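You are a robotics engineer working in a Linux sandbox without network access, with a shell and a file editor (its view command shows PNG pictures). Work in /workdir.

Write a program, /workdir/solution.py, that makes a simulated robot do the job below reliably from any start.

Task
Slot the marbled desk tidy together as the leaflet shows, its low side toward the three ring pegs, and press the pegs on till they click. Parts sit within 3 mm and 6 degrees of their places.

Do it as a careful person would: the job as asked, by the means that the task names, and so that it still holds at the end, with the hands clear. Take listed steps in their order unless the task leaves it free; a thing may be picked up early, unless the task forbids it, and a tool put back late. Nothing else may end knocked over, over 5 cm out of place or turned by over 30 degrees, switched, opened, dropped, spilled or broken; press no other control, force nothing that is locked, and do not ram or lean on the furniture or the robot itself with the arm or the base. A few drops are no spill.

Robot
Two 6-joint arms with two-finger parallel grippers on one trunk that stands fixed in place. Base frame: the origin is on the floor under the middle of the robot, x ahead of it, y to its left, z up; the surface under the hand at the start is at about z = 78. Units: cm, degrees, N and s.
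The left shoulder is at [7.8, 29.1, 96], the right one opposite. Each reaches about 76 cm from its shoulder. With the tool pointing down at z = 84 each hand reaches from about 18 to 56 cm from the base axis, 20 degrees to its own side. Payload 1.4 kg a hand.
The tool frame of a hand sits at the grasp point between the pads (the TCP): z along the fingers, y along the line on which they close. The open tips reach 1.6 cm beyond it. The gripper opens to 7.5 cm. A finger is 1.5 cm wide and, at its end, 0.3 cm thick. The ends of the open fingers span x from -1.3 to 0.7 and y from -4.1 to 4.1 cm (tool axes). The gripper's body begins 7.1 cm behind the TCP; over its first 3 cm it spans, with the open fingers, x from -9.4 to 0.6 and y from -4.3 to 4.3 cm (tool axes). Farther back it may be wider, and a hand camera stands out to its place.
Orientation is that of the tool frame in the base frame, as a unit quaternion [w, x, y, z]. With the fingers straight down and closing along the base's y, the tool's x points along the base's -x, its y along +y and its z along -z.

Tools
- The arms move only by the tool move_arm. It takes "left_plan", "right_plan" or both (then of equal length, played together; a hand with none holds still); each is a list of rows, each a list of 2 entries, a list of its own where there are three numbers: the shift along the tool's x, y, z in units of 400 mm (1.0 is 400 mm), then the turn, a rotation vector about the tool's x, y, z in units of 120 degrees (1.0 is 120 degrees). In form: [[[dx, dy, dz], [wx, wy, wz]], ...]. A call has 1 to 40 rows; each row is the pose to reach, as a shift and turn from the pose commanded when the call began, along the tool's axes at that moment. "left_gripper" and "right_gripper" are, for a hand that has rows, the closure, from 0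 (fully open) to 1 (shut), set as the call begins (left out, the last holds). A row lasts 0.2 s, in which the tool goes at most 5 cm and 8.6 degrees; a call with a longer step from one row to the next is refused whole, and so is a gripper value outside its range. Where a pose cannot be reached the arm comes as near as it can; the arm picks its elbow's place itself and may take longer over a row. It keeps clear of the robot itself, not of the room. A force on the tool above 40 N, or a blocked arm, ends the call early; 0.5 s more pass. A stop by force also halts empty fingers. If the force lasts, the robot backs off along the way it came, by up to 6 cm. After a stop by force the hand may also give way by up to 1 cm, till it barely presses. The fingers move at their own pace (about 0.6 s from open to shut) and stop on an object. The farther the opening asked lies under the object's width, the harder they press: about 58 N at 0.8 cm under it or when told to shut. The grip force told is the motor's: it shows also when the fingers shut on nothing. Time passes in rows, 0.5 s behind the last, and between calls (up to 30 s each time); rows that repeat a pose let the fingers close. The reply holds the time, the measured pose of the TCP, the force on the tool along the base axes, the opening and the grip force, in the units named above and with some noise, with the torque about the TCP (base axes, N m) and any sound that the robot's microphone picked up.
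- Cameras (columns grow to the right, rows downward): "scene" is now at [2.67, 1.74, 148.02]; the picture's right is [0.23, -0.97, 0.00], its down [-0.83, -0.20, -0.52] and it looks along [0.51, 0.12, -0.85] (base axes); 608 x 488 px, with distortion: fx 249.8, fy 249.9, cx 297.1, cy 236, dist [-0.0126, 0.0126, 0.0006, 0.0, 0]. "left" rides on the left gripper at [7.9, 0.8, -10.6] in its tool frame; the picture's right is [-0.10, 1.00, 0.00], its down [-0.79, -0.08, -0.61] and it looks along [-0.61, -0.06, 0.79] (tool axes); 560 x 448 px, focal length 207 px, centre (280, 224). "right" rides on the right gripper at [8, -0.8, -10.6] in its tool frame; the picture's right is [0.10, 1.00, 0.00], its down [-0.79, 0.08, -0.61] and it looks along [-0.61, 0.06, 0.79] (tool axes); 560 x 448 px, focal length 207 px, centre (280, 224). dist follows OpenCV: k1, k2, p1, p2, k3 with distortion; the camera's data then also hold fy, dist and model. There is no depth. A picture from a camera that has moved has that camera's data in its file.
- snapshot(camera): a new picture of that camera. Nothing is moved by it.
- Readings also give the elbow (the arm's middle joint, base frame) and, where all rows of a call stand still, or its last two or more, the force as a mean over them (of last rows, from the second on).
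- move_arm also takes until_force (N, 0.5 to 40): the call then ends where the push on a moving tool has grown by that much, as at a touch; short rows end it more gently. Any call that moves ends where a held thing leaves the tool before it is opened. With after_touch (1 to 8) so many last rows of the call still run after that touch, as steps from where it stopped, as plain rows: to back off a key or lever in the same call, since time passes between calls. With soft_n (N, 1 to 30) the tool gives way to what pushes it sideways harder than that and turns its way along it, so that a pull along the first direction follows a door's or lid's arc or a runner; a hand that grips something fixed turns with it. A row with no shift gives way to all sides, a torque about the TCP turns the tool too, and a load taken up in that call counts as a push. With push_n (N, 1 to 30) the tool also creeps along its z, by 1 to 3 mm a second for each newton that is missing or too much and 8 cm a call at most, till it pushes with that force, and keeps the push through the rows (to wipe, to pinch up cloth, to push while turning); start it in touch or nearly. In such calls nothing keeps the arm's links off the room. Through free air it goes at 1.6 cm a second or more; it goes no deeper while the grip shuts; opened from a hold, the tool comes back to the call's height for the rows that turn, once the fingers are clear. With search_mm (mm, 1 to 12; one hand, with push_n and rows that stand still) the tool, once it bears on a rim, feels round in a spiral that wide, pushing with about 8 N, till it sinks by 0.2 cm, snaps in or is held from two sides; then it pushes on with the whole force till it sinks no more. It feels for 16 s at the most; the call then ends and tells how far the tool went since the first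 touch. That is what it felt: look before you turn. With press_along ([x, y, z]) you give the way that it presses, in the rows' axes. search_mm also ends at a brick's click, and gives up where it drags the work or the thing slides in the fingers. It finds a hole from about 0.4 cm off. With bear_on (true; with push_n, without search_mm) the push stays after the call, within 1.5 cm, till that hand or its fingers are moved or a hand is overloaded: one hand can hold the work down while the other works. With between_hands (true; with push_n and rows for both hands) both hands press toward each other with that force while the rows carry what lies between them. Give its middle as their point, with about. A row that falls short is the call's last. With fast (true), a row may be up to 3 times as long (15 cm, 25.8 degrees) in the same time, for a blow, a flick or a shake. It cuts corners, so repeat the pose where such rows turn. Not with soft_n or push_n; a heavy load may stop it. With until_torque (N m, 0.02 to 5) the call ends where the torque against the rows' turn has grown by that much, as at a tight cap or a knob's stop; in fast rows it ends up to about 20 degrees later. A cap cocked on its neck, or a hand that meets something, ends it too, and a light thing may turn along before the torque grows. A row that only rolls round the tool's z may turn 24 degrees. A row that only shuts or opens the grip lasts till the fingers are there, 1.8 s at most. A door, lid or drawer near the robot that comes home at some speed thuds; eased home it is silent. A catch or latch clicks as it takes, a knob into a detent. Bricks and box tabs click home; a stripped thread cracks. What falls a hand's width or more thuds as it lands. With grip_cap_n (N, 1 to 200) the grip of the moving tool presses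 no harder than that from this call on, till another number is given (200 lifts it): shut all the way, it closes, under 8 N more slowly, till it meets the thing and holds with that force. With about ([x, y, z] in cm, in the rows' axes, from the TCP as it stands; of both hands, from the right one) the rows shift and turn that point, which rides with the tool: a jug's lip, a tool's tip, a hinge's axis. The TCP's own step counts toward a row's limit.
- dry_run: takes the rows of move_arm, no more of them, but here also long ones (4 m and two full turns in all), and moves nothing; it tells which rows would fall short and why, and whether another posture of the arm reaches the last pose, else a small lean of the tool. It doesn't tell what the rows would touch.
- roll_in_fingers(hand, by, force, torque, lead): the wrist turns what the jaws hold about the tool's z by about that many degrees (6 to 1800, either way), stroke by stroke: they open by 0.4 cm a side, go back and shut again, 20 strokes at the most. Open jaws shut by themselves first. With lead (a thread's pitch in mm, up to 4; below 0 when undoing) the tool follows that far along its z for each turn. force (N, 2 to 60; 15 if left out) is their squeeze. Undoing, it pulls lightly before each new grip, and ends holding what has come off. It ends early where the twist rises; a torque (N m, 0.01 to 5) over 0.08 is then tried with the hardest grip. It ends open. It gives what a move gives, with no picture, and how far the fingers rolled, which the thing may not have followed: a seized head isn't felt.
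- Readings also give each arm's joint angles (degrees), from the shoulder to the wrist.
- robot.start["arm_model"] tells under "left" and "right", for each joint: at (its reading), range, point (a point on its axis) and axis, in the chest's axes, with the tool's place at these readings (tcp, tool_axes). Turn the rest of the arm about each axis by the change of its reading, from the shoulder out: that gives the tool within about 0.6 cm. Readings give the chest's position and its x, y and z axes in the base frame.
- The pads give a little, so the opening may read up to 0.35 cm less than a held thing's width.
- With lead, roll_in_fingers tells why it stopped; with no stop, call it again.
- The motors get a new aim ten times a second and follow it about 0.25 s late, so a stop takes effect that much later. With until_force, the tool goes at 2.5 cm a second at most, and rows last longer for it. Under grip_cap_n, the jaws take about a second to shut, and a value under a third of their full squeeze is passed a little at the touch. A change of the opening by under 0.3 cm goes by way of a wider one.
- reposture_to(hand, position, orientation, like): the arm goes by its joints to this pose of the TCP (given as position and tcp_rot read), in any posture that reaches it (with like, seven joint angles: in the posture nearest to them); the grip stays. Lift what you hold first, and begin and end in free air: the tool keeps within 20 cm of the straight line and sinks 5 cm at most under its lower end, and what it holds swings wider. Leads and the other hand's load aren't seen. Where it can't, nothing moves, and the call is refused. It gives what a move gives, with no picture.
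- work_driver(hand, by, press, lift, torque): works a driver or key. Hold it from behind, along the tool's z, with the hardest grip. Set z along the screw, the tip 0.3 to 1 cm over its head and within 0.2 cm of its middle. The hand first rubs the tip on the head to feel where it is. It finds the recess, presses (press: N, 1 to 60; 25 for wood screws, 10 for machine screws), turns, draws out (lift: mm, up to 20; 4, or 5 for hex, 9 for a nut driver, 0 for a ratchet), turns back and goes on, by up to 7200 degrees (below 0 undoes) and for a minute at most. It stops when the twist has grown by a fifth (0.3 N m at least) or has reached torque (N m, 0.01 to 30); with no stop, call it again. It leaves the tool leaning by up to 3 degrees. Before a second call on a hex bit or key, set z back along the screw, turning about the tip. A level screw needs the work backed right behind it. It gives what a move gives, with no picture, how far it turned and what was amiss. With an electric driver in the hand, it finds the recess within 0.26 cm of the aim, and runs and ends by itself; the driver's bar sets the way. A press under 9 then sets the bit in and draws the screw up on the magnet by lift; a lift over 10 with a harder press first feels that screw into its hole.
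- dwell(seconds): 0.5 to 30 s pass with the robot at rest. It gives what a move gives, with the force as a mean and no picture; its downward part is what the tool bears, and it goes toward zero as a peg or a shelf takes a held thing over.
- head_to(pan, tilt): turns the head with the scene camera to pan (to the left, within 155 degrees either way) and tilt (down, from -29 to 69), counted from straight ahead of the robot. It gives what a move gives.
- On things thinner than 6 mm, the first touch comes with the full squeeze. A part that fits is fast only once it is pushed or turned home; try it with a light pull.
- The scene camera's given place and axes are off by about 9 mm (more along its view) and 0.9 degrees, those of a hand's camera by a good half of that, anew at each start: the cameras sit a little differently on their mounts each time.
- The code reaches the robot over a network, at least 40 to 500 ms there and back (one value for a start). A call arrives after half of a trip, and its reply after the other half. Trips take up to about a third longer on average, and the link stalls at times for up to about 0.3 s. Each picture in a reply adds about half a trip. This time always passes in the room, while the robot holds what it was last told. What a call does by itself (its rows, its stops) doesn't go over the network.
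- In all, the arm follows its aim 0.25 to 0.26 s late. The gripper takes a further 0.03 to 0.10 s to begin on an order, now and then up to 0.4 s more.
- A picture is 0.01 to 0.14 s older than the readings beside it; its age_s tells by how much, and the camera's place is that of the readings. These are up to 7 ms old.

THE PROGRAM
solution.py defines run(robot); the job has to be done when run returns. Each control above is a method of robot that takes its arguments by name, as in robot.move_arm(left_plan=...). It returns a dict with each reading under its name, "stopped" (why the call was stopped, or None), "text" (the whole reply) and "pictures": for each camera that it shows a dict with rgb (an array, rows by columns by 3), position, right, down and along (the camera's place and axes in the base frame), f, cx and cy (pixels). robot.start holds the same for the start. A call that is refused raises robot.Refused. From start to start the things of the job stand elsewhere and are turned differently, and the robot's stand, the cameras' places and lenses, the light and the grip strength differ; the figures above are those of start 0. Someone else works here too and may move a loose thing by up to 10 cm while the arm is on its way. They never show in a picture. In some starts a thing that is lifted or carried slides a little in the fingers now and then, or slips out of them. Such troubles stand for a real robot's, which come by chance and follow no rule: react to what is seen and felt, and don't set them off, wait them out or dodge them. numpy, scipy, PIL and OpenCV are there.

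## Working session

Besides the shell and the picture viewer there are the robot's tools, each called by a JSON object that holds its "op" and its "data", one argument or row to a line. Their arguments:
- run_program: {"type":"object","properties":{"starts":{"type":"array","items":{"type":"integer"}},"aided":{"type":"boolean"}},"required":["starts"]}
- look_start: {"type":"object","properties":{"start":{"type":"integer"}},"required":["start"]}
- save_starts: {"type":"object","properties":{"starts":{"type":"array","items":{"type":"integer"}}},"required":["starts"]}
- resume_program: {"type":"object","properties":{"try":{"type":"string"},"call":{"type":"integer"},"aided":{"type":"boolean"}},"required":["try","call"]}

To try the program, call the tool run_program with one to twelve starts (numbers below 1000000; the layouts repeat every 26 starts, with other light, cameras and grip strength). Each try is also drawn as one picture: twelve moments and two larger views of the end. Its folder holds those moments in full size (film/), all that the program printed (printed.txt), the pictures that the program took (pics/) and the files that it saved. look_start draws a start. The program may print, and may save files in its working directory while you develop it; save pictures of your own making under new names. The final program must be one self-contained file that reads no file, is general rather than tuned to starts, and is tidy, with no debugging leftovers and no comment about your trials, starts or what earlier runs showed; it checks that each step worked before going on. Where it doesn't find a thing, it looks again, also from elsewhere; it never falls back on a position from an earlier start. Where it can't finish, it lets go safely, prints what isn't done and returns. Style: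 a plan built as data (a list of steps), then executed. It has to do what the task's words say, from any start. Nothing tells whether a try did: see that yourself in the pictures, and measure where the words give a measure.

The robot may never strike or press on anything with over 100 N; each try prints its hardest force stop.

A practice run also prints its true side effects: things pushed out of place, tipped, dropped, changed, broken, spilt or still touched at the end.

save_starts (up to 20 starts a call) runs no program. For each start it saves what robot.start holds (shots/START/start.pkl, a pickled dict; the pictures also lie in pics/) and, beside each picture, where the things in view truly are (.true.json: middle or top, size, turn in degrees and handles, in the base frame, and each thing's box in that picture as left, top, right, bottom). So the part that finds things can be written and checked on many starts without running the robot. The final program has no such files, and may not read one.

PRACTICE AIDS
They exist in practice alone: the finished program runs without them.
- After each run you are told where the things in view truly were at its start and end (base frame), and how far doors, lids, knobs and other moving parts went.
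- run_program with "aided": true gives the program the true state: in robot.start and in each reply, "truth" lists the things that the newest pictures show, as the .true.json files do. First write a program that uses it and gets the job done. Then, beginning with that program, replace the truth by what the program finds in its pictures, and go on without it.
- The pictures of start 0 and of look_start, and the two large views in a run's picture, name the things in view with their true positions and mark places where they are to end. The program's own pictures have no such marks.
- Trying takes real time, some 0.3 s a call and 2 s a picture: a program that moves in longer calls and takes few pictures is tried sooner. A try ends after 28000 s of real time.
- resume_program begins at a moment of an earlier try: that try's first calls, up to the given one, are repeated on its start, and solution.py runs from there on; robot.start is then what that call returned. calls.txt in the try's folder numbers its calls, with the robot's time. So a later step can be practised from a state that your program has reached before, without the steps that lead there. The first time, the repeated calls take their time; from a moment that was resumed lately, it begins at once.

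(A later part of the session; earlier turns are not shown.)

```bash
cd /workdir && cat dev/p3_vision.py
```

```text
# ---------------------------------------------------------------- fitting shapes to pictures

# Colour: hue, its tolerance, and the least saturation, after white balance.
COLOURS = {"teal": (172, 30, 0.30), "blue": (225, 18, 0.30), "pink": (332, 22, 0.25),
           "yellow": (57, 13, 0.32), "wood": (37, 14, 0.25), "orange": (20, 11, 0.55),
           "purple": (264, 20, 0.35), "brass": (44, 18, 0.35)}
KINDS = list(COLOURS) + ["white", "rim", "dark", "crease"]


class Picture:
    def __init__(self, data):
        self.f = np.array([data["f"], data.get("fy", data["f"])], float)
        self.centre = np.array([data["cx"], data["cy"]], float) - 0.5
        self.dist = np.asarray(data.get("dist", np.zeros(5)), float)
        u, _, v = np.linalg.svd(np.array([data["right"], data["down"], data["along"]], float).T)
        self.camera = pose(data["position"], u @ v)
        rgb = np.asarray(data["rgb"], np.float32)
        few = rgb[::4, ::4].reshape(-1, 3)
        high, low = few.max(1), few.min(1)
        grey = few[(low > 0.65 * high) & (high > np.percentile(high, 50)) & (high < 250)]
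        white = np.median(grey / grey.mean(1, keepdims=True), 0) if len(grey) > 100 else np.ones(3)
        self.rgb = (rgb / white).astype(np.float32)
        self.hsv = cv2.cvtColor(cv2.GaussianBlur(self.rgb, (0, 0), 0.7) / 255, cv2.COLOR_RGB2HSV)
        self.free = np.ones(rgb.shape[:2], np.uint8)      # where the gripper hides nothing
        self.maps = {}

    def project(self, points):
        """Pixels of points that are given in the camera's axes."""
        xy = points[..., :2] / np.maximum(points[..., 2:], 0.5)
        if self.dist.any():
            k1, k2, p1, p2, k3 = self.dist
            xy = np.clip(xy, -2, 2)
            x, y = xy[..., 0], xy[..., 1]
            r2 = x * x + y * y
            radial = 1 + r2 * (k1 + r2 * (k2 + r2 * k3))
            xy = np.stack([x * radial + 2 * p1 * x * y + p2 * (r2 + 2 * x * x),
                           y * radial + p1 * (r2 + 2 * y * y) + 2 * p2 * x * y], -1)
        return xy * self.f + self.centre

    def rays(self, pixels):
        matrix = np.array([[self.f[0], 0, self.centre[0]], [0, self.f[1], self.centre[1]], [0, 0, 1]])
        xy = cv2.undistortPoints(np.asarray(pixels, float).reshape(-1, 1, 2), matrix, self.dist)[:, 0]
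        return np.c_[xy, np.ones(len(xy))] @ self.camera[:3, :3].T

    def on_level(self, pixels, z):
        rays, eye = self.rays(pixels), self.camera[:3, 3]
        return eye + rays * (z - eye[2]) / np.minimum(rays[:, 2:], -1e-3)

    def shows(self, pixels, margin=3):
        size = np.array(self.free.shape[::-1])
        inside = ((pixels >= margin) & (pixels <= size - 1 - margin)).all(-1)
        index = np.clip(np.rint(pixels), 0, size - 1).astype(int)
        return inside & (self.free[index[..., 1], index[..., 0]] > 0)

    def likeness(self, kind):
        """How much each pixel looks like that colour, from 0 to 1; for white, its lightness."""
        if kind not in self.maps:
            hue, saturation, value = cv2.split(self.hsv)
            if kind in COLOURS:
                middle, tolerance, least = COLOURS[kind]
                like = np.clip(2.5 - 2 * np.abs(wrap(hue - middle)) / tolerance, 0, 1)
                like *= np.clip((saturation - least) / 0.15 + 0.7, 0, 1) * np.clip(value / 0.06 - 0.7, 0, 1)
            elif kind == "crease":
                level = np.log(cv2.GaussianBlur(self.rgb.mean(2), (0, 0), 0.7) + 25)
                like = np.clip(np.abs(cv2.Sobel(level, cv2.CV_32F, 0, 1)) * 3, 0, 1)
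            elif kind == "dark":
                like = -2.0 * np.log(np.clip(self.rgb.max(2), 60, 160))
            else:
                like = np.log(self.rgb.min(2) + 12) * (1.5 if kind == "white" else 6.0)
            self.maps[kind] = like.astype(np.float32)
        return self.maps[kind]


def read_at(image, pixels):
    xy = pixels.astype(np.float32)
    return cv2.remap(image, xy[..., 0], xy[..., 1], cv2.INTER_LINEAR, borderMode=cv2.BORDER_REPLICATE)


def round_edges(foot, profile, colour, eye):
    """The outline of a turned body, as seen from the eye, in short edges."""
    angles = np.arange(24) * 15 * RAD
    ring = np.c_[np.cos(angles), np.sin(angles), np.zeros(24)]
    points = np.vstack([ring * radius + (0, 0, z) for radius, z in profile]) + foot
    ahead = unit(points.mean(0) - eye)
    side = unit(np.cross(ahead, (0.3, 0.5, 0.1)))
    seen = (points - eye) @ np.array([side, np.cross(ahead, side)]).T / ((points - eye) @ ahead)[:, None]
    hull = points[cv2.convexHull((seen * 1000).astype(np.float32), returnPoints=False).ravel()]
    edges = []
    for start, end in zip(hull, np.roll(hull, -1, 0)):
        outward = unit(np.cross(end - start, start - eye))
        outward *= np.sign(outward @ (start - points.mean(0)))
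        edges.append((start, end, outward, outward, colour))
    return edges


def hidden(points, eye, parts):
    """Which of the points lie behind a block of the parts, each a (shape, pose)."""
    out = np.zeros(len(points), bool)
    for shape, frame in parts:
        if shape.blocks:
            planes, back = np.array(shape.blocks), inv(frame)
            start = apply(back, points)
            rate = np.einsum("bpk,nk->nbp", planes[..., :3], apply(back, eye) - start)
            room = planes[..., 3] - np.einsum("bpk,nk->nbp", planes[..., :3], start)
            when = room / np.where(np.abs(rate) < 1e-9, 1e-9, rate)
            enter = np.where(rate < -1e-9, when, 0).max(2).clip(0)
            leave = np.where(rate >= -1e-9, when, 1).min(2).clip(None, 1)
            out |= (enter < leave).any(1)
    return out


class Outline:
    """Points on the visible outline of a body (a list of parts) with that pose in the camera."""

    def __init__(self, picture, body, frame, others=(), spacing=4.0, clip=True):
        eye = inv(frame)[:3, 3]
        rows = []
        for number, (shape, place) in enumerate(body):
            local_eye = apply(inv(place), eye)
            edges = shape.edges + [e for r in shape.rounds for e in round_edges(*r, local_eye)]
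            if not edges:
                continue
            start, end, one, other = (np.array([e[i] for e in edges], float) for i in range(4))
            view = local_eye - start
            kinds = np.array([KINDS.index(e[4]) for e in edges])
            facing = (one * view).sum(1) > 0, (other * view).sum(1) > 0
            keep = (facing[0] != facing[1]) | (one == other).all(1) | (facing[0] & (kinds == KINDS.index("crease")))
            ends = apply(frame @ place, np.array([start, end]))
            length = np.linalg.norm(np.diff(picture.project(ends), axis=0)[0], axis=1)
            count = np.where(keep & (length > 1.5), np.clip(np.rint(length / spacing), 1, 70), 0).astype(int)
            count[kinds == KINDS.index("crease")] *= 2
            which = np.repeat(np.arange(len(edges)), count)
            part = (np.arange(len(which)) - np.repeat(np.cumsum(count) - count, count) + 0.5) / count[which]
            rotation = place[:3, :3].T
            rows.append(np.c_[apply(place, start[which] + part[:, None] * (end - start)[which]),
                              unit(end - start)[which] @ rotation, unit(one + other)[which] @ rotation,
                              kinds[which],
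                              np.full(len(which), number), count[which]])
        rows = np.vstack(rows) if rows else np.zeros((0, 12))
        seen = apply(frame, rows[:, :3])
        keep = seen[:, 2] > 2
        if clip:
            keep &= picture.shows(picture.project(seen))
        rows = rows[keep]
        across = unit(np.cross(rows[:, 3:6], rows[:, :3] - eye))
        across *= np.sign((across * rows[:, 6:9]).sum(1, keepdims=True))
        keep = ~hidden(rows[:, :3] + 0.04 * np.where(rows[:, 9:10] == KINDS.index("crease"), rows[:, 6:9], across), eye, body)
        for side in (-0.15, 0.15):
            keep &= ~hidden(apply(frame, rows[:, :3] + side * across), np.zeros(3), others)
        rows = rows[keep]
        self.points, self.along, self.across = rows[:, :3], rows[:, 3:6], across[keep]
        self.kind, self.part = rows[:, 9].astype(int), rows[:, 10].astype(int)
        self.weight = np.minimum(1, 12 / rows[:, 11]) ** 0.5      # a long edge shares its errors

    def in_picture(self, picture, frame):
        """Pixels, outward normals, and how the former move along the latter with a step of the body."""
        seen = apply(frame, self.points)
        pixels = picture.project(seen)
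        tangent = unit(picture.project(seen + 0.01 * self.along @ frame[:3, :3].T) - pixels)
        normal = tangent[:, ::-1] * (1, -1)
        outward = picture.project(seen + 0.01 * self.across @ frame[:3, :3].T) - pixels
        normal *= np.where((normal * outward).sum(1, keepdims=True) < 0, -1, 1)
        gain = normal * picture.f / seen[:, 2:]
        gain = np.c_[gain, -(gain * seen[:, :2]).sum(1) / seen[:, 2]] @ frame[:3, :3]
        return pixels, normal, np.c_[gain, np.cross(self.points, gain) * RAD]


def edge_profiles(picture, outline, pixels, normal, reach):
    """Offsets along each normal, and how much the picture looks like that edge at each of them."""
    offsets = np.arange(-reach - 2, reach + 2.01, 0.5)
    line = pixels[:, None] + offsets[:, None] * normal[:, None]
    tangent = (normal[:, ::-1] * (1, -1))[:, None]
    colour = sum(read_at(picture.rgb, line + t * tangent) for t in (-1, 0, 1)) / 3
    change = colour[:, 5:-3] - colour[:, 3:-5]
    slope = np.sqrt((change ** 2).mean(2))
    level = colour[:, 4:-4].mean(2) + 25
    agree = np.zeros_like(slope)
    for kind in np.unique(outline.kind):
        rows = outline.kind == kind
        like = read_at(picture.likeness(KINDS[kind]), line[rows])
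        agree[rows] = 1 if KINDS[kind] == "crease" else np.clip(like[:, :-8] - like[:, 8:], 0, 1)
        if KINDS[kind] in ("white", "rim"):
            slope[rows] = np.maximum(-change[rows].mean(2), 0)
    strength = slope / (slope + 0.04 * level) * (0.12 + 0.88 * agree) * picture.shows(line[:, 4:-4], 1)
    return offsets[4:-4], slope, strength


def edge_offsets(offsets, slope, strength, expected, sigma):
    """The likeliest edge near the expected offset, to a fraction of a pixel, and its strength."""
    peak = (slope[:, 1:-1] >= slope[:, :-2]) & (slope[:, 1:-1] > slope[:, 2:])
    near = np.exp(-0.5 * ((offsets[1:-1] - expected[:, None]) / sigma) ** 2)
    best = (strength[:, 1:-1] * peak * near).argmax(1) + 1
    rows = np.arange(len(best))
    before, at, after = (slope[rows, best + i] for i in (-1, 0, 1))
    fraction = np.clip((before - after) / np.minimum(before - 2 * at + after, -1e-6) / 2, -0.5, 0.5)
    return offsets[best] + 0.5 * fraction, strength[rows, best] * peak[rows, best - 1]


class Fit:
    """A body's pose in the camera, the information on it, and the share of the outline that was seen."""

    def __init__(self, frame, information, outline, hits):
        self.frame, self.information, self.outline, self.hits = frame, information, outline, hits
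        self.count = int(hits.sum())
        self.share = self.count / max(len(hits), 1)

    def share_of(self, *parts):
        rows = np.isin(self.outline.part, parts)
        return (self.hits[rows].mean() if rows.any() else 0.0), int(rows.sum())


EDGE_NOISE = 0.7      # pixels


def fit(picture, body, guess, covariance, others=(), reaches=(6, 3, 2), start=None):
    """Moves the body's pose in the camera from the guess till its outline lies on the picture's edges."""
    frame = guess if start is None else start
    prior = np.linalg.inv(covariance)
    for reach in reaches:
        outline = Outline(picture, body, frame, others)
        if len(outline.points) < 6:
            return Fit(frame, np.zeros((6, 6)), outline, np.zeros(len(outline.points), bool))
        pixels, normal, gain = outline.in_picture(picture, frame)
        profiles = edge_profiles(picture, outline, pixels, normal, reach)
        moved, pull = np.zeros(6), prior @ six_of(inv(frame) @ guess)
        for sigma in np.geomspace(reach * 0.7, max(0.6, reach * 0.25), 5):
            found, strength = edge_offsets(*profiles, gain @ moved, sigma)
            for _ in range(2):
                weight = strength * outline.weight / (1 + ((found - gain @ moved) / sigma) ** 2) ** 2
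                weight /= EDGE_NOISE ** 2
                information = gain.T @ (weight[:, None] * gain)
                moved = np.linalg.solve(information + prior, gain.T @ (weight * found) + pull)
        frame = frame @ step(moved)
    return Fit(frame, information, outline, (np.abs(found - gain @ moved) < 0.9) & (strength > 0.25))


def match(picture, outline, frames, blur):
    """How well the outline agrees with the colours of the picture, for each pose in the camera."""
    total, count = np.zeros(len(frames)), np.zeros(len(frames))
    for kind in np.unique(outline.kind):
        rows = outline.kind == kind
        like = cv2.GaussianBlur(picture.likeness(KINDS[kind]), (0, 0), blur)
        crease = KINDS[kind] == "crease"
        gap = (0 if crease else 0.3) * outline.across[rows]
        points = np.vstack([outline.points[rows] - gap, outline.points[rows] + gap]).astype(np.float32)
        for at in range(0, len(frames), 2000):
            some = frames[at:at + 2000].astype(np.float32)
            pixels = picture.project((some[:, :3, :3] @ points.T + some[:, :3, 3:]).transpose(0, 2, 1))
            inside, outside = np.split(read_at(like, pixels), 2, 1)
            shown = np.logical_and(*np.split(picture.shows(pixels), 2, 1))
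            limit = 0.4 if KINDS[kind] == "rim" else 1.0
            total[at:at + 2000] += ((2 * inside if crease else np.clip(inside - outside, -limit, limit)) * shown).sum(1)
            count[at:at + 2000] += shown.sum(1)
    return total / np.maximum(count, 0.6 * len(outline.points) + 1)


def hide_gripper(picture, mount, opening):
    """Marks the pixels that the hand's own fingers and body cover."""
    seen = inv(mount)
    outlines = [np.array([(0.75, -5.6, -6.3), (0.75, 5.6, -6.3), (3, 7, -12), (3, -7, -12)])]
    for side in (-1, 1):
        rim = np.vstack([FINGER_END[:1], FINGER_FRONT, FINGER_ROOT, FINGER_REAR[::-1], FINGER_END[1:]])
        pad = np.vstack([rim[-6:], (0.75, 0, TIP), (0.75, 0, -7.1)])
        front = np.vstack([rim[1:9], (0.75, 0, -7.1), (0.75, 0, TIP)])
        outlines += [finger(points, opening, side) for points in (rim, pad, front)]
    covered = np.zeros_like(picture.free)
    for points in outlines:
        cv2.fillPoly(covered, [np.rint(picture.project(apply(seen, points))).astype(np.int32)], 1)
    lowest = int(picture.project(apply(seen, [(0.75, 0, -6.3)]))[0, 1])
    covered[lowest:, 130:430] = 1
    picture.free = 1 - cv2.dilate(covered, np.ones((5, 5), np.uint8))


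def grid(*axes):
    return np.stack(np.meshgrid(*axes, indexing="ij"), -1).reshape(-1, len(axes))


def span(limit, pitch):
    count = int(round(limit / pitch))
    return np.arange(-count, count + 1) * pitch


def steps(sixes):
    out = np.tile(np.eye(4), (len(sixes), 1, 1))
    out[:, :3, 3] = sixes[:, :3]
    out[:, :3, :3] = Rotation.from_rotvec(sixes[:, 3:], degrees=True).as_matrix()
    return out


def best_few(scores, sixes, count, apart):
    """The best candidates that differ by more than apart in some respect."""
    chosen, scores = [], scores.copy()
    while len(chosen) < count and scores.max() > -1:
        chosen.append(int(scores.argmax()))
        scores[(np.abs(sixes - sixes[chosen[-1]]) <= apart).all(1)] = -9
    return chosen


def calibrate_mount(picture, mount, opening):
    """The camera's pose in the tool, found from where it sees the fingers."""
    body, guess = [(fingers_shape(opening), np.eye(4))], inv(mount)
    sixes = grid(span(1.5, 0.3), span(1.5, 0.15), span(1.5, 0.15), [0], [0], [0])
    frames = guess @ steps(sixes)
    scores = match(picture, Outline(picture, body, guess), frames, 1.0)
    fits = [fit(picture, body, guess, spread(0.6, 0.6, 0.6, 0.4, 0.4, 0.4), reaches=(5, 3, 2), start=frames[i])
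            for i in best_few(scores, sixes, 3, 0.35)]
    return max(fits, key=lambda f: f.count)


def search(picture, body, guess, covariance, others=()):
    """Like fit, but first tries out all the poses that the covariance allows, a few pixels apart."""
    outline = Outline(picture, body, guess, others, spacing=10)
    starts = [guess]
    if len(outline.points) >= 10:
        root = np.linalg.cholesky(covariance)
        pixels = [picture.project(apply(guess @ step(0.01 * six), outline.points)).ravel() for six in (0 * root[0], *root.T)]
        _, sizes, ways = np.linalg.svd((np.array(pixels[1:]) - pixels[0]).T * 100, full_matrices=False)
        sizes /= np.sqrt(len(outline.points))
        pitch = 3.0
        while np.prod(1 + 2 * np.rint(2.6 * sizes / pitch)) > 40000:
            pitch *= 1.1
        shifts = grid(*(span(2.6 * size, pitch) for size in sizes))
        shifts = shifts[np.linalg.norm(shifts / sizes, axis=1) < 3.3]
        if len(shifts) > 1:
            frames = guess @ steps(shifts / sizes @ ways @ root.T)
            scores = match(picture, outline, frames, pitch / 2)
            starts = [frames[i] for i in best_few(scores, shifts, 3, 2.2 * pitch)]
    fits = [fit(picture, body, guess, covariance, others, (7, 4, 2.5, 2), start) for start in starts]
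    return max(fits, key=lambda f: f.count)
```

```bash
cd /workdir && cat dev/p4_arm.py dev/p5_world.py
```

```text
# ---------------------------------------------------------------- the arms

class Trouble(Exception):
    """A step did not go as planned."""


def hand(position, heading=0.0, tilt=0.0):
    """A tool pose: fingers down and closing across the heading, then tilted to point along it."""
    return pose(position, turn((0, 0, heading)) @ turn((0, -tilt, 0)) @ np.diag([-1.0, 1.0, -1.0]))


def straight(corners, pace):
    """Poses on straight lines from the first corner on, at most pace cm or three times as many degrees apart."""
    poses = []
    for start, end in zip(corners, corners[1:]):
        way = six_of(inv(start) @ end)
        count = int(np.ceil(max(np.linalg.norm(way[:3]) / pace, np.linalg.norm(way[3:]) / (3 * pace), 0.1)))
        poses += [start @ step(way * (i + 1) / count) for i in range(count)]
    return poses


# What makes a tool lie elsewhere than it is read, and how large each part may be.
JOINT_ZERO, SAG, STAND, WRIST, LOCAL = slice(0, 6), slice(6, 9), slice(9, 15), slice(15, 21), slice(21, 27)
LOCAL_SIZES = np.array([0.12, 0.12, 0.12, 0.25, 0.25, 0.25])
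ERROR_SIZES = np.r_[0.7, 0.7, 0.7, 3.5, 3.5, 3.5, [0.25] * 3, [1.2] * 3, [0.5] * 3, [0.2] * 3, [0.7] * 3, LOCAL_SIZES]
STRAIGHTEST_ELBOW = 14.0
FULL_OPENING = 7.5


class Arm:
    """Moves one hand. Its poses are true ones: the readings, corrected by the estimated errors."""

    def __init__(self, robot, side, errors):
        self.robot, self.side, self.errors = robot, side, errors
        start, model = robot.start, robot.start["arm_model"][side]
        chest = pose(start["chest position"], np.array(start["chest axes"], float).T)
        self.used = np.linalg.norm(model["axis"], axis=1) > 0.5
        self.zero, self.limits = np.array(model["at"])[self.used], np.array(model["range"])[self.used]
        self.limits[2, 0] = STRAIGHTEST_ELBOW
        self.axes = unit(np.array(model["axis"])[self.used] @ chest[:3, :3].T)
        self.points = apply(chest, model["point"])[self.used]
        self.tool_at_zero = chest @ pose(model["tcp"], Rotation.from_matrix(np.array(model["tool_axes"]).T).as_matrix())
        self.holds = None
        self.read(start)
        self.told_mount = inv(self.reading) @ Picture(start["pictures"][side]).camera
        self.mount, self.looked_from = self.told_mount, self.reading

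    def read(self, reply):
        w, x, y, z = reply[self.side + "_tcp_rot"]
        self.joints = np.array(reply[self.side + "_joint angles"], float)[self.used]
        self.take_reading(pose(reply[self.side + "_position"], Rotation.from_quat((x, y, z, w)).as_matrix()))
        self.force = np.array(reply[self.side + "_force"], float)
        self.opening, self.squeeze = reply[self.side + "_opening"], reply[self.side + "_finger_force"]

    def take_reading(self, reading):
        self.reading = reading
        self.joints = self.solve(reading, self.joints, self.as_read)[0]

    def as_read(self, joints):
        """The tool's pose by the robot's own model, and its steps (in its own axes) per degree of each joint."""
        frame, axes, points = np.eye(4), np.empty((6, 3)), np.empty((6, 3))
        for i, angle in enumerate(joints - self.zero):
            axes[i], points[i] = frame[:3, :3] @ self.axes[i], apply(frame, self.points[i])
            rotation = turn(self.axes[i] * angle)
            frame = frame @ pose(self.points[i] - rotation @ self.points[i], rotation)
        frame = frame @ self.tool_at_zero
        rates = np.c_[np.cross(axes, frame[:3, 3] - points) * RAD @ frame[:3, :3], axes @ frame[:3, :3]]
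        return frame, rates.T, points

    def truly(self, joints):
        """The tool's true pose, its steps per degree of each joint, and per unit of each error."""
        frame, rates, points = self.as_read(joints)
        masses = np.array([points[1:3].mean(0), points[2:4].mean(0), points[4], (points[5] + frame[:3, 3]) / 2])
        axis = frame[:3, :3] @ rates[3:, 1]
        loads = np.array([np.cross(masses[i:] - points[i + 1], (0, 0, -0.09)).sum(0) @ axis for i in range(3)])
        bent = joints + self.errors[JOINT_ZERO]
        bent[1:4] += self.errors[SAG] * loads
        frame, rates, _ = self.as_read(bent)
        foot = pose(self.points[0])
        stand = foot @ step(self.errors[STAND])
        frame = stand @ inv(foot) @ frame @ step(self.errors[WRIST] + self.errors[LOCAL])
        return frame, rates, np.hstack([rates, rates[:, 1:4] * loads, adjoint(inv(frame) @ stand), np.eye(6), np.eye(6)])

    @property
    def tool(self):
        return self.truly(self.joints)[0]

    def bearing(self, point):
        return np.arctan2(*(np.asarray(point)[:2] - self.points[0, :2])[::-1]) / RAD

    def solve(self, target, joints=None, model=None):
        """The joint angles for a pose, and by how many degrees they keep clear of their limits."""
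        if joints is None:
            bearing = self.bearing(target[:3, 3])
            heading = np.arctan2(-target[0, 1], target[1, 1]) / RAD
            joints = np.array([-bearing, 30, 90, 55, 90, wrap(heading - bearing)])
        for _ in range(20):
            frame, rates, _ = (model or self.truly)(joints)
            miss = six_of(inv(frame) @ target)
            if np.abs(miss).max() < 0.003:
                return joints, min((joints - self.limits[:, 0]).min(), (self.limits[:, 1] - joints).min())
            change = np.linalg.solve(rates.T @ rates + 1e-4 * np.eye(6), rates.T @ miss)
            joints = joints + change * min(1, 25 / np.abs(change).max())
        return joints, -99.0

    def room(self, *targets):
        """The least clearance from the joint limits at these poses, in degrees; below 0 if one is out of reach."""
        least = np.inf
        for target in targets:
            least = min(least, self.solve(target)[1])
            if least < 0:
                break
        return least

    def send(self, path, opening=None, **options):
        """Runs through a path of joint angles, a row for each; returns the last reply."""
        readings = [self.as_read(joints)[0] for joints in path]
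        if opening is not None:
            options[self.side + "_gripper"] = float(np.clip(1 - opening / FULL_OPENING, 0, 1))
        origin = self.reading
        while readings:
            sixes = [six_of(inv(origin) @ reading) for reading in readings[:40]]
            count = next((i for i, six in enumerate(sixes) if np.linalg.norm(six[3:]) > 110), len(sixes))
            rows = [[(six[:3] / 40).tolist(), (six[3:] / 120).tolist()] for six in sixes[:count]]
            reply = self.robot.move_arm(**{self.side + "_plan": rows}, **options)
            self.read(reply)
            if reply["stopped"] or "out of reach" in reply["text"]:
                break
            origin, readings = readings[count - 1], readings[count:]
        return reply

    def trace(self, poses, **options):
        """Runs through the poses, a row for each."""
        path = [self.joints]
        for target in poses:
            joints, room = self.solve(target, path[-1])
            if room < -2:
                raise Trouble(f"the {self.side} arm cannot reach far enough")
            path.append(joints)
        return self.send(path[1:], **options)

    def line(self, *targets, pace=2.0, **options):
        return self.trace(straight((self.tool, *targets), pace), **options)

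    def swing(self, target, **options):
        """Goes to the pose by the joints, with a soft start and end."""
        joints, room = self.solve(target)
        if room < 0:
            raise Trouble(f"the {self.side} arm cannot reach far enough")
        rates = np.array([self.as_read(self.joints + part * (joints - self.joints))[1] @ (joints - self.joints)
                          for part in np.linspace(0, 1, 7)])
        count = max(np.linalg.norm(rates[:, :3], axis=1).max() / 2.6, np.linalg.norm(rates[:, 3:], axis=1).max() / 4.8)
        parts = (1 - np.cos(np.linspace(0, np.pi, int(count) + 3)[1:])) / 2
        reply = self.send([self.joints + part * (joints - self.joints) for part in parts], **options)
        if reply["stopped"]:
            raise Trouble(f"the {self.side} arm was stopped: {reply['stopped']}")
        return reply

    def settle(self, target, within=(0.1, 0.1, 0.1), tries=5):
        """Goes to the pose, and nudges the hand till it rests that near to it along the tool's axes."""
        for _ in range(tries):
            miss = six_of(inv(self.tool) @ target)
            if (np.abs(miss) < np.r_[within, 0.4, 0.4, 0.4]).all():
                break
            self.line(target, pace=1.0)

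    def grip(self, opening, **options):
        return self.send([self.joints] * 2, opening, **options)


# ---------------------------------------------------------------- where things are

TABLE = 78.0
PACKED = (("teal", 0), ("blue", 0), ("teal", 0), ("pink", 0), ("teal", 180), ("yellow", 0), ("teal", 0))
# How far off a thing's pose may be: three shifts and three turns, in its own axes.
SPOTTED = spread(3, 3, 0.05, 0.2, 0.2, 10)
GUESSED = spread(0.5, 0.5, 0.05, 0.2, 0.2, 3)
NUDGED = spread(0.25, 0.25, 0.02, 0.1, 0.1, 1.0)
SLOTTED = spread(0.1, 0.05, 0.03, 0.7, 0.2, 0.3)
FIT_FLOOR = spread(0.015, 0.015, 0.015, 0.04, 0.04, 0.04)


class Thing:
    """Its place is counted from what it is on: a hand, another thing, or else the robot's base."""

    def __init__(self, name, shape, colour=None):
        self.name, self.shape, self.colour = name, shape, colour
        self.on = self.place = self.index = None

    @property
    def frame(self):
        if self.on is None:
            return self.place
        return (self.on.tool if isinstance(self.on, Arm) else self.on.frame) @ self.place


class World:
    """A Kalman filter over the errors of the arms and of the head's camera, and the places of the things."""

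    def __init__(self, robot):
        self.robot = robot
        self.rack, self.base = Thing("rack", rack_shape()), Thing("base", base_shape(GROOVE_Y, STUD_X))
        self.panels = [Thing(colour + " panel", panel_shape(colour), colour) for colour, _ in PACKED]
        self.pegs = [Thing(colour + " peg", peg_shape(colour), colour) for colour in ("orange", "purple", "orange")]
        self.things = [self.rack, self.base] + self.panels + self.pegs
        sizes = np.r_[ERROR_SIZES, ERROR_SIZES, 0.8, 0.8, 1.2, 0.8, 0.8, 0.8]
        self.errors, count = np.zeros(len(sizes)), len(ERROR_SIZES)
        self.covariance = spread(*sizes, *np.zeros(6 * len(self.things)))
        self.index = {"left": np.arange(count), "right": count + np.arange(count), "scene": 2 * count + np.arange(6)}
        self.arms = {"left": Arm(robot, "left", self.errors[:count]),
                     "right": Arm(robot, "right", self.errors[count:2 * count])}
        for number, thing in enumerate(self.things):
            thing.index = len(sizes) + 6 * number + np.arange(6)
        for panel, (_, yaw), y in zip(self.panels, PACKED, RACK_Y):
            self.put(panel, self.rack, flat(0, y, 0, yaw), SLOTTED)

    def parts_on(self, thing):
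        return [part for part in self.things if part.on is thing]

    def body(self, thing):
        return [(thing.shape, np.eye(4))] + [(part.shape, part.place) for part in self.parts_on(thing)]

    def loosen(self, thing, by=NUDGED):
        self.covariance[np.ix_(thing.index, thing.index)] += by

    def put(self, thing, on, place, doubt):
        """Starts afresh with a thing."""
        thing.on, thing.place = on, place
        self.covariance[thing.index] = self.covariance[:, thing.index] = 0
        self.loosen(thing, doubt)

    def picture(self, camera, data=None):
        """Takes a picture. The part of an arm's error that follows no rule fades as the hand moves on."""
        picture = Picture(data or self.robot.snapshot(camera=camera)["pictures"][camera])
        picture.name, picture.told, arm = camera, picture.camera, self.arms.get(camera)
        if arm:
            arm.take_reading(picture.told @ inv(arm.told_mount))
            hide_gripper(picture, arm.mount, arm.opening)
            moved, arm.looked_from = six_of(inv(arm.looked_from) @ arm.reading), arm.reading
            kept = 0.9 * np.exp(-np.linalg.norm(moved / (12, 12, 12, 30, 30, 30)))
            local = self.index[camera][LOCAL]
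            self.errors[local] *= kept
            self.covariance[local] *= kept
            self.covariance[:, local] *= kept
            self.covariance[local, local] += (1 - kept ** 2) * LOCAL_SIZES ** 2
        self.camera(picture)
        return picture

    def rates(self, thing):
        """The steps of a thing or a tool, in its own axes, per unit of each part of the filter's state."""
        rates = np.zeros((6, len(self.covariance)))
        if isinstance(thing, Arm):
            rates[:, self.index[thing.side]] = thing.truly(thing.joints)[2]
        elif thing is not None:
            rates = adjoint(inv(thing.place)) @ self.rates(thing.on)
            rates[:, thing.index] = np.eye(6)
        return rates

    def camera(self, picture):
        """Brings the camera's pose in a fresh picture up to date, and returns its rates."""
        arm = self.arms.get(picture.name)
        if arm:
            picture.camera = arm.tool @ arm.mount
            return adjoint(inv(arm.mount)) @ self.rates(arm)
        picture.camera = picture.told @ step(self.errors[self.index["scene"]])
        return np.eye(len(self.covariance))[self.index["scene"]]

    def expect(self, picture, thing):
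        """A thing's pose in the camera, its rates and its covariance."""
        by_camera = self.camera(picture)
        frame = inv(picture.camera) @ thing.frame
        rates = self.rates(thing) - adjoint(inv(frame)) @ by_camera
        return frame, rates, rates @ self.covariance @ rates.T + FIT_FLOOR

    def others(self, picture, thing):
        """The parts that may hide the thing, with their poses in the camera."""
        seen = inv(picture.camera)
        placed = [other for other in self.things if (other.on or other) is not thing and other is not thing
                  and other.place is not None and getattr(other.on, "place", 0) is not None]
        return ([(other.shape, seen @ other.frame) for other in placed]
                + [(gripper_shape(arm.opening), seen @ arm.tool) for arm in self.arms.values() if arm.side != picture.name])

    def measure(self, picture, thing):
        """Fits a thing near its expected place; changes nothing."""
        guess, _, doubt = self.expect(picture, thing)
        return search(picture, self.body(thing), guess, doubt, self.others(picture, thing))

    def accept(self, picture, thing, found):
        done = np.zeros(len(self.covariance))
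        for _ in range(3):
            guess, rates, doubt = self.expect(picture, thing)
            gain = self.covariance @ rates.T @ np.linalg.inv(doubt)
            change = gain @ (six_of(inv(guess) @ found.frame) + rates @ done) - done
            self.errors += change[:len(self.errors)]
            for each in self.things:
                if each.place is not None:
                    each.place = each.place @ step(change[each.index])
            done += change
        self.covariance -= gain @ (doubt - np.linalg.inv(found.information + np.linalg.inv(doubt))) @ gain.T
        self.covariance = (self.covariance + self.covariance.T) / 2
        self.camera(picture)

    def see(self, picture, thing, share=0.5, count=40):
        """Measures a thing; tells whether it was where it was expected."""
        found = self.measure(picture, thing)
        seen = found.share >= share and found.count >= count
        note("see", picture.name, thing.name, "%.2f" % found.share, found.count, six_of(inv(self.expect(picture, thing)[0]) @ found.frame))
        overlay(picture, found, thing.name)
        if seen:
            self.accept(picture, thing, found)
        return seen

    def sweep(self, picture, thing, rest, sixes, blur, share):
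        """Tries a thing at many places on the table (shifts and yaws of its pose at rest); tells whether one fits."""
        self.camera(picture)
        places = steps(sixes + (0, 0, TABLE, 0, 0, 0)) @ rest
        middle = inv(picture.camera) @ shift(*sixes[:, :2].mean(0), TABLE) @ rest
        outline = Outline(picture, self.body(thing), middle, spacing=picture.f[0] * 2.5 / middle[2, 3], clip=False)
        scores = match(picture, outline, inv(picture.camera) @ places, blur)
        saved, tries = (thing.on, thing.place, self.covariance.copy()), []
        for i in best_few(scores, sixes, 6, (2, 2, 1, 1, 1, 12)):
            self.put(thing, None, places[i], GUESSED)
            tries.append((self.measure(picture, thing), places[i]))
        found, place = max(tries, key=lambda t: t[0].count * t[0].share)
        note("sweep", picture.name, thing.name, [("%.2f" % f.share, f.count) for f, w in tries], place[:2, 3], yaw_of(place))
        if found.share < share or found.count < 60:
            thing.on, thing.place, self.covariance = saved
            return False
        self.put(thing, None, place, SPOTTED)
        self.accept(picture, thing, found)
        return True
```

```bash
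cd /workdir && cat dev/p6_skills.py dev/hooks.py
```

```text
# ---------------------------------------------------------------- handling

CLEAR = 88.8                                  # a carried part passes over all panels at this height
TRAVEL = 92.0                                 # an empty hand does so at this height
PANEL_OPENING = 2.2
LAND = 4.2 - SLOT                             # between two grooves
ROOM = 6.0                                    # degrees that a planned pose keeps from the joints' limits
TILTS = (25, 30, 35, 40, 45)


def lifted(frame, by):
    return shift(z=by) @ frame


def backed(tool, height=TRAVEL):
    """The tool drawn back along its fingers till it is that high."""
    return tool @ shift(z=min(0, (height - tool[2, 3]) / tool[2, 2]))


def holds_of(panel, flipped):
    """Ways to hold a panel by its upper edge, the handiest first; flipped, the fingers point to its -x."""
    way, heading = (-1, 180) if flipped else (1, 0)
    if panel.colour == "teal":
        x, depth = (-2.15, 0.2) if flipped else (-2.45, 0.4)
        return [hand((x, 0, HEIGHT["teal"] + x * CROSS_SLOPE - depth), heading, tilt) for tilt in TILTS]
    return [hand((way * x, 0, HEIGHT[panel.colour] - 0.9), heading, tilt) for x in (0.2, -2.0) for tilt in TILTS]


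class Job:
    def __init__(self, robot):
        self.robot, self.world = robot, World(robot)
        self.left, self.right = self.world.arms["left"], self.world.arms["right"]
        self.rack, self.base = self.world.rack, self.world.base
        self.free_grooves, self.free_studs = list(GROOVE_Y), list(STUD_X)

    def survey(self):
        w, start = self.world, self.robot.start["pictures"]
        for arm in (self.left, self.right):
            arm.mount = inv(calibrate_mount(Picture(start[arm.side]), arm.mount, arm.opening).frame)
        w.sweep(w.picture("scene", start["scene"]), w.rack, shift(z=BOARD_HEIGHT), grid(45 + span(16, .8), -8 + span(26, .8), [0], [0], [0], span(8, 4)), 1.2, .4)
        picture = w.picture("left", start["left"])
        w.see(picture, w.rack)
        x, y = w.rack.frame[:2, 3]
        w.sweep(picture, w.base, shift(z=BASE_HEIGHT), grid(x + 2 + span(15, .75), y + 37 + span(15, .75), [0], [0], [0], span(180, 5)), 2.0, .6)
        self.park(self.right)

    def look(self, arm, thing):
        """Measures the thing, and what the hand holds, in a new picture."""
        picture = self.world.picture(arm.side)
        if not self.world.see(picture, thing):
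            raise Trouble(f"the {thing.name} is not where it was")
        for part in self.world.parts_on(arm):
            about = adjoint(inv(part.place))
            doubt = about @ spread(0.05, 0.05, 0.05, 0.4, 1.2, 0.4) @ about.T
            found = search(picture, [(held_shape(part.colour), np.eye(4))], inv(arm.mount) @ part.place, doubt, self.world.others(picture, part))
            cr = found.outline.kind == KINDS.index("crease")
            note("held", part.name, "%.2f" % found.share, found.count, found.hits[cr].sum(), cr.sum(), six_of(inv(part.place) @ arm.mount @ found.frame))
            overlay(picture, found, "held")
            part.place = arm.mount @ found.frame
        return picture

    def side_view(self, arm, part):
        picture = self.world.picture("scene")
        self.world.see(picture, self.base)
        guess, _, doubt = self.world.expect(picture, part)
        found = search(picture, self.world.body(part), guess, doubt + spread(0.4, 0, 0.4, 0, 3, 0), self.world.others(picture, part))
        note("SIDE", "%.2f" % found.share, found.count, six_of(inv(guess) @ found.frame))
        overlay(picture, found, "side")

    def park(self, arm):
        self.travel(arm, hand((30, 33 if arm is self.left else -38, 99)))

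    def travel(self, arm, target, **options):
        if arm.tool[2, 3] < TRAVEL - 0.5:
            arm.line(backed(arm.tool))
        arm.swing(target, **options)

    # ---- the base

    def home(self):
        middle = apply(self.rack.frame, (-1, 33.5, 0))
        return np.array([max(middle[0], 41.0), middle[1]])

    def base_way(self, turned):
        """The base's poses as it is slid to its working place and turned there by so many degrees."""
        start = self.base.frame
        there = pose((*self.home(), start[2, 3]), start[:3, :3])
        return [start] + [there @ spin(z=part * turned) for part in (0, 0.25, 0.5, 0.75, 1)]

    def turn_base(self, facing):
        """Turns the base till its high side points that many degrees left of the arm's own direction."""
        arm = self.left
        yellow = next(panel for panel in self.world.panels if panel.colour == "yellow")
        if yellow.on is self.base:
            holds = [yellow.place @ hand((-0.2, 0, HEIGHT["yellow"] - 0.6), heading, tilt) for heading, tilt in grid([0, 180], [10, 20])]
        else:
            holds = [hand((0, y, -0.5), heading, tilt) @ shift(z=-TIP) for tilt, y, heading in grid([0, 15, 30], [-0.9, 3.3], [0, 180])]
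        for _ in range(4):
            due = wrap(arm.bearing(self.home()) + facing - 90 - yaw_of(self.base.frame))
            if abs(due) < 8 and np.linalg.norm(self.base.frame[:2, 3] - self.home()) < 3:
                return
            options = [(turned, hold) for turned in (due, due - 360 * np.sign(due), due / 2, 0) for hold in holds
                       if abs(turned) < 200]
            turned, hold = next((turned, hold) for turned, hold in options
                                if arm.room(lifted(self.base.frame @ hold, 3), *straight([frame @ hold for frame in self.base_way(turned)], 8)) > ROOM)
            note("turn", due, turned)
            if yellow.on is self.base:
                self.close_on(arm, yellow, inv(yellow.place) @ hold)
            else:
                self.grip_base(hold)
            self.world.loosen(self.base)
            self.look(arm, self.base)
            held = inv(self.base.frame) @ arm.tool
            arm.trace([frame @ held for frame in straight(self.base_way(turned), 1.2)])
            note("turned", arm.opening, arm.squeeze, arm.force)
            now = arm.tool @ inv(held)
            self.world.put(self.base, None, flat(*now[:2, 3], TABLE + BASE_HEIGHT, yaw_of(now)), GUESSED)
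            arm.grip(PANEL_OPENING if yellow.on is self.base else LAND + 0.3)
            arm.line(lifted(arm.tool, 3))
            self.look(arm, self.base)

    def grip_base(self, hold):
        """Sets the fingertips into two grooves and closes them on the land between."""
        arm = self.left
        over = lambda height: lifted(self.base.frame @ hold, height)
        self.travel(arm, backed(over(3)), opening=LAND + 0.3)
        for height in (3, 0.9):
            self.look(arm, self.base)
            arm.line(over(height))
        self.look(arm, self.base)
        arm.settle(over(0.8), (0.3, 0.05, 0.15))
        arm.line(over(0), pace=0.4)
        arm.grip(LAND - 0.6)
        note("gripped base", arm.opening, arm.squeeze, arm.force)

    # ---- panels

    def close_on(self, arm, panel, hold):
        """Closes the fingers on a standing panel."""
        stand = panel.on
        self.travel(arm, backed(panel.frame @ hold), opening=PANEL_OPENING)
        self.look(arm, stand)
        arm.line(panel.frame @ hold @ shift(z=-3.5))
        self.look(arm, stand)
        arm.line(panel.frame @ hold, pace=1.0)
        self.look(arm, stand)
        arm.settle(panel.frame @ hold, (0.15, 0.06, 0.15))
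        arm.grip(0)
        note("gripped", arm.opening, arm.squeeze, arm.force, six_of(inv(panel.frame @ hold) @ arm.tool))

    def way_out(self, arm, frame, hold):
        """The tool's poses from a panel's place in the rack to above all panels, or None."""
        tool = frame @ hold
        back = -unit(tool[:3, 2] * (1, 1, 0))
        for by in (0, 3, 6, 9, 12):
            way = [tool, lifted(tool, 2.8), pose(back * by + (0, 0, CLEAR - frame[2, 3])) @ tool]
            if arm.room(*way) > ROOM:
                return way
        return None

    def flipped(self, panel):
        return panel.place[0, 0] < 0

    def pick(self, arm, panel, hold):
        self.close_on(arm, panel, hold)
        self.world.loosen(self.rack)
        self.look(arm, self.rack)
        held = inv(panel.frame) @ arm.tool
        heading = np.arctan2(-hold[0, 1], hold[1, 1]) / RAD
        hold = hand(held[:3, 3] * (1, 0, 1), heading, np.arcsin(-held[2, 0]) / RAD)
        way = self.way_out(arm, panel.frame, hold) or [None, lifted(arm.tool, 2.8), lifted(arm.tool @ shift(z=-6), 5)]
        self.world.put(panel, arm, inv(hold), spread(0.05, 0.05, 0.05, 0.2, 0.3, 0.2))
        arm.line(way[1], pace=1.0)
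        arm.line(way[2])

    def release(self, arm, panel, on, place):
        arm.grip(PANEL_OPENING)
        self.world.put(panel, on, place, SLOTTED)
        self.world.loosen(on)
        arm.line(lifted(arm.tool, 2.5), pace=1.0)
        arm.line(backed(arm.tool))

    def hold_for(self, arm, panel, frames):
        """A hold with which the arm reaches a panel at all of these poses and above them, or None."""
        return next((hold for hold in holds_of(panel, self.flipped(panel))
                     if all(self.way_out(arm, frame, hold) for frame in frames)), None)

    def fetch(self, panel, seat):
        """Takes a panel in the left hand; if it is too far off, the right hand first moves it along the rack."""
        hold = self.hold_for(self.left, panel, [panel.frame, self.base.frame @ seat])
        if hold is None:
            self.ferry(panel)
            hold = self.hold_for(self.left, panel, [panel.frame, self.base.frame @ seat])
        note("hold", six_of(hold))
        self.pick(self.left, panel, hold)

    def ferry(self, panel):
        arm = self.right
        taken = [part.place[1, 3] for part in self.world.parts_on(self.rack)]
        places = [flat(0, y, 0, 180 * self.flipped(panel)) for y in RACK_Y if np.abs(np.subtract(taken, y)).min() > 2]
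        place, hold = next((place, hold) for place in places
                           if (hold := self.hold_for(arm, panel, [panel.frame, self.rack.frame @ place])) is not None)
        self.park(self.left)
        self.pick(arm, panel, hold)
        way = self.way_out(arm, self.rack.frame @ place, inv(panel.place))
        arm.line(way[2])
        self.look(arm, self.rack)
        tool = lambda y, z, pitch=0: self.rack.frame @ place @ shift(0, y, z) @ spin(y=pitch) @ inv(panel.place)
        arm.line(tool(0, 3.2))
        self.look(arm, self.rack)
        arm.settle(tool(0, 2.5, 2))
        self.look(arm, self.rack)
        arm.settle(tool(0, 2.5, 2), (0.3, 0.04, 0.2))
        arm.trace([tool(y, z, 2) for y, z in ((0, 2.3), (0, 2.1), (0.1, 1.95), (-0.1, 1.8), (0.1, 1.65), (-0.1, 1.5), (0, 1.4))])
        self.world.loosen(self.rack)
        self.look(arm, self.rack)
        note("in rails", six_of(inv(self.rack.frame @ place) @ panel.frame), arm.force)
        arm.line(tool(0, -0.1), pace=0.4)
        note("down", six_of(inv(self.rack.frame @ place) @ panel.frame), arm.force)
        self.release(arm, panel, self.rack, place)
        self.park(arm)

    def fit_long(self, colour):
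        arm = self.left
        panel = next(p for p in self.world.panels if p.colour == colour)
        seat = flat(0, GROOVE_Y[colour], -GROOVE_DEPTH, 180)
        self.fetch(panel, seat)
        tool = lambda offset: self.base.frame @ seat @ offset @ inv(panel.place)
        miss = lambda: six_of(shift(-LONG_HALF) @ inv(self.base.frame @ seat) @ panel.frame @ shift(LONG_HALF))
        arm.line(tool(shift(z=CLEAR - 78.8)))
        self.look(arm, self.base)
        corner = lambda x, y, z, pitch, yaw=0: shift(LONG_HALF - x, y, z) @ spin(y=pitch, z=yaw) @ shift(-LONG_HALF)
        offs = [0, 0.1, -0.1, 0.05, -0.05, 0.15, -0.15, 0, 0.1, -0.1] if colour == "yellow" else [0]
        for attempt, off in enumerate(offs):
            arm.line(tool(corner(0.5, 0, 1.2, 4)))
            self.look(arm, self.base)
            for _ in range(4):
                arm.line(tool(corner(0.5, off, 0.9, 4)))
                if abs(miss()[1] - off) < 0.04:
                    break
            note("HOVER", off, miss())
            arm.line(tool(corner(0.5, off, 0.1, 4)), pace=0.2)
            note("TOUCH", miss(), arm.force)
            self.world.loosen(self.base)
            self.look(arm, self.base)
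            note("CORNER", miss(), arm.force)
            if miss()[2] < 0.3:
                arm.line(tool(corner(-0.2, 0, 0.1, 4)), tool(corner(-0.3, 0, 0.05, 2)), tool(corner(-0.35, 0, -0.1, 0)), pace=0.15)
                self.world.loosen(self.base)
                self.look(arm, self.base)
                note("DOWN", miss(), arm.force)
                self.side_view(arm, panel)
            if attempt < len(offs) - 1:
                arm.line(lifted(arm.tool, 1.5), pace=0.5)
                self.world.loosen(self.base)
        self.free_grooves.remove(colour)
        self.base.shape = base_shape(self.free_grooves, self.free_studs)
        self.release(arm, panel, self.base, seat)
        self.look(arm, self.base)

    def fit_cross(self, slot, x):
        arm, panel = self.left, self.world.panels[slot]
        seat = flat(x, GROOVE_Y["yellow"], LONG_SLOT_FLOOR - CROSS_SLOT_DEPTH - GROOVE_DEPTH, 90)
        self.fetch(panel, seat)
        tool = lambda x, y, z: self.base.frame @ seat @ shift(x, y, z) @ inv(panel.place)
        miss = lambda: six_of(inv(self.base.frame @ seat) @ panel.frame)
        arm.line(tool(0, 0, CLEAR - 79.45))
        self.look(arm, self.base)
        self.side_view(arm, panel)
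        arm.settle(tool(0, 0, 8.4))
        self.look(arm, self.base)
        arm.settle(tool(0, 0, 8.4), (0.15, 0.06, 0.15))
        for height in (5.0, 2.8, 1.5, -0.1):
            arm.line(tool(0, 0, height), pace=0.4)
            self.world.loosen(self.base)
            self.look(arm, self.base)
            note("down", height, miss(), arm.force)
        self.release(arm, panel, self.base, seat)
        self.look(arm, self.base)


PLAN = [(Job.survey,), (Job.turn_base, -135), (Job.fit_long, "blue"), (Job.fit_long, "yellow"), (Job.fit_long, "pink"),
        (Job.fit_cross, 4, 2.2), (Job.turn_base, -25), (Job.fit_cross, 0, -2.2), (Job.fit_cross, 2, 6.6), (Job.fit_cross, 6, -6.6)]


def run(robot):
    job = Job(robot)
    for action, *details in PLAN:
        action(job, *details)
# ---- development hooks
import pickle, time, os
np.set_printoptions(precision=2, suppress=True, linewidth=200)
DBG = {"n": 0, "calls": 0, "t0": time.time(), "log": open("log.txt", "w"), "clock": 0}
def note(*a):
    print("%3d %4.0f" % (DBG["calls"], DBG["clock"]), *a, file=DBG["log"], flush=True)
def overlay(picture, found, tag):
    if not hasattr(picture, "im"):
        picture.im = cv2.resize(np.clip(picture.rgb, 0, 255).astype(np.uint8), None, fx=2, fy=2, interpolation=cv2.INTER_CUBIC)
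        picture.n = DBG["calls"]
    px = picture.project(apply(found.frame, found.outline.points))
    for p, h in zip(px, found.hits):
        cv2.circle(picture.im, tuple(np.rint(((p + .5) * 2 - .5) * 16).astype(int)), 14, (0, 255, 0) if h else (255, 0, 0), -1, cv2.LINE_AA, 4)
    cv2.imwrite("ov%03d.jpg" % picture.n, picture.im[:, :, ::-1], [1, 88])
class Counted:
    def __init__(s, robot): s.r = robot; s.start = robot.start; s.Refused = robot.Refused
    def __getattr__(s, name):
        def call(**k):
            reply = getattr(s.r, name)(**k); DBG["calls"] += 1; DBG["clock"] = reply.get("clock", DBG["clock"]); DBG["last"] = reply
            if name != "snapshot":
                known = ("clock", "left_", "right_", "left joints", "right joints", "chest", "head pan")
                extra = [l for l in reply["text"].split("\n") if not l.startswith(known)]
                if extra or reply["stopped"]: note("   REPLY", reply["stopped"], extra)
            elif reply.get("truth"): DBG["truth"] = reply["truth"]
            return reply
        return call
import base64, io, traceback
class _P(pickle.Pickler):
    def persistent_id(s, o):
        if isinstance(o, Counted): return "robot"
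        if isinstance(o, type) and o.__name__ in globals() and globals()[o.__name__] is o and o.__name__ in ("Job", "World", "Arm", "Thing", "Shape"): return o.__name__
class _U(pickle.Unpickler):
    def persistent_load(s, n): return DBG["robot"] if n == "robot" else globals()[n]
RESUME, UPTO = None, 99
def run(robot):
    DBG["robot"] = robot = Counted(robot)
    try:
        first = 0
        if RESUME:
            first, DBG["calls"], job = _U(io.BytesIO(base64.b64decode(RESUME))).load()
            n = len(ERROR_SIZES); job.left.errors, job.right.errors = job.world.errors[:n], job.world.errors[n:2 * n]
        else:
            job = Job(robot)
        for i, (action, *details) in list(enumerate(PLAN))[first:UPTO]:
            with open("state%02d_%d.pkl" % (i, DBG["calls"]), "wb") as f: _P(f).dump((i, DBG["calls"], job))
            note("=====", i, action.__name__, details)
            action(job, *details)
    except Exception:
        note(traceback.format_exc()); print(traceback.format_exc()[-600:])
    finally:
        note("real time", time.time() - DBG["t0"], "cpu", time.process_time())
```

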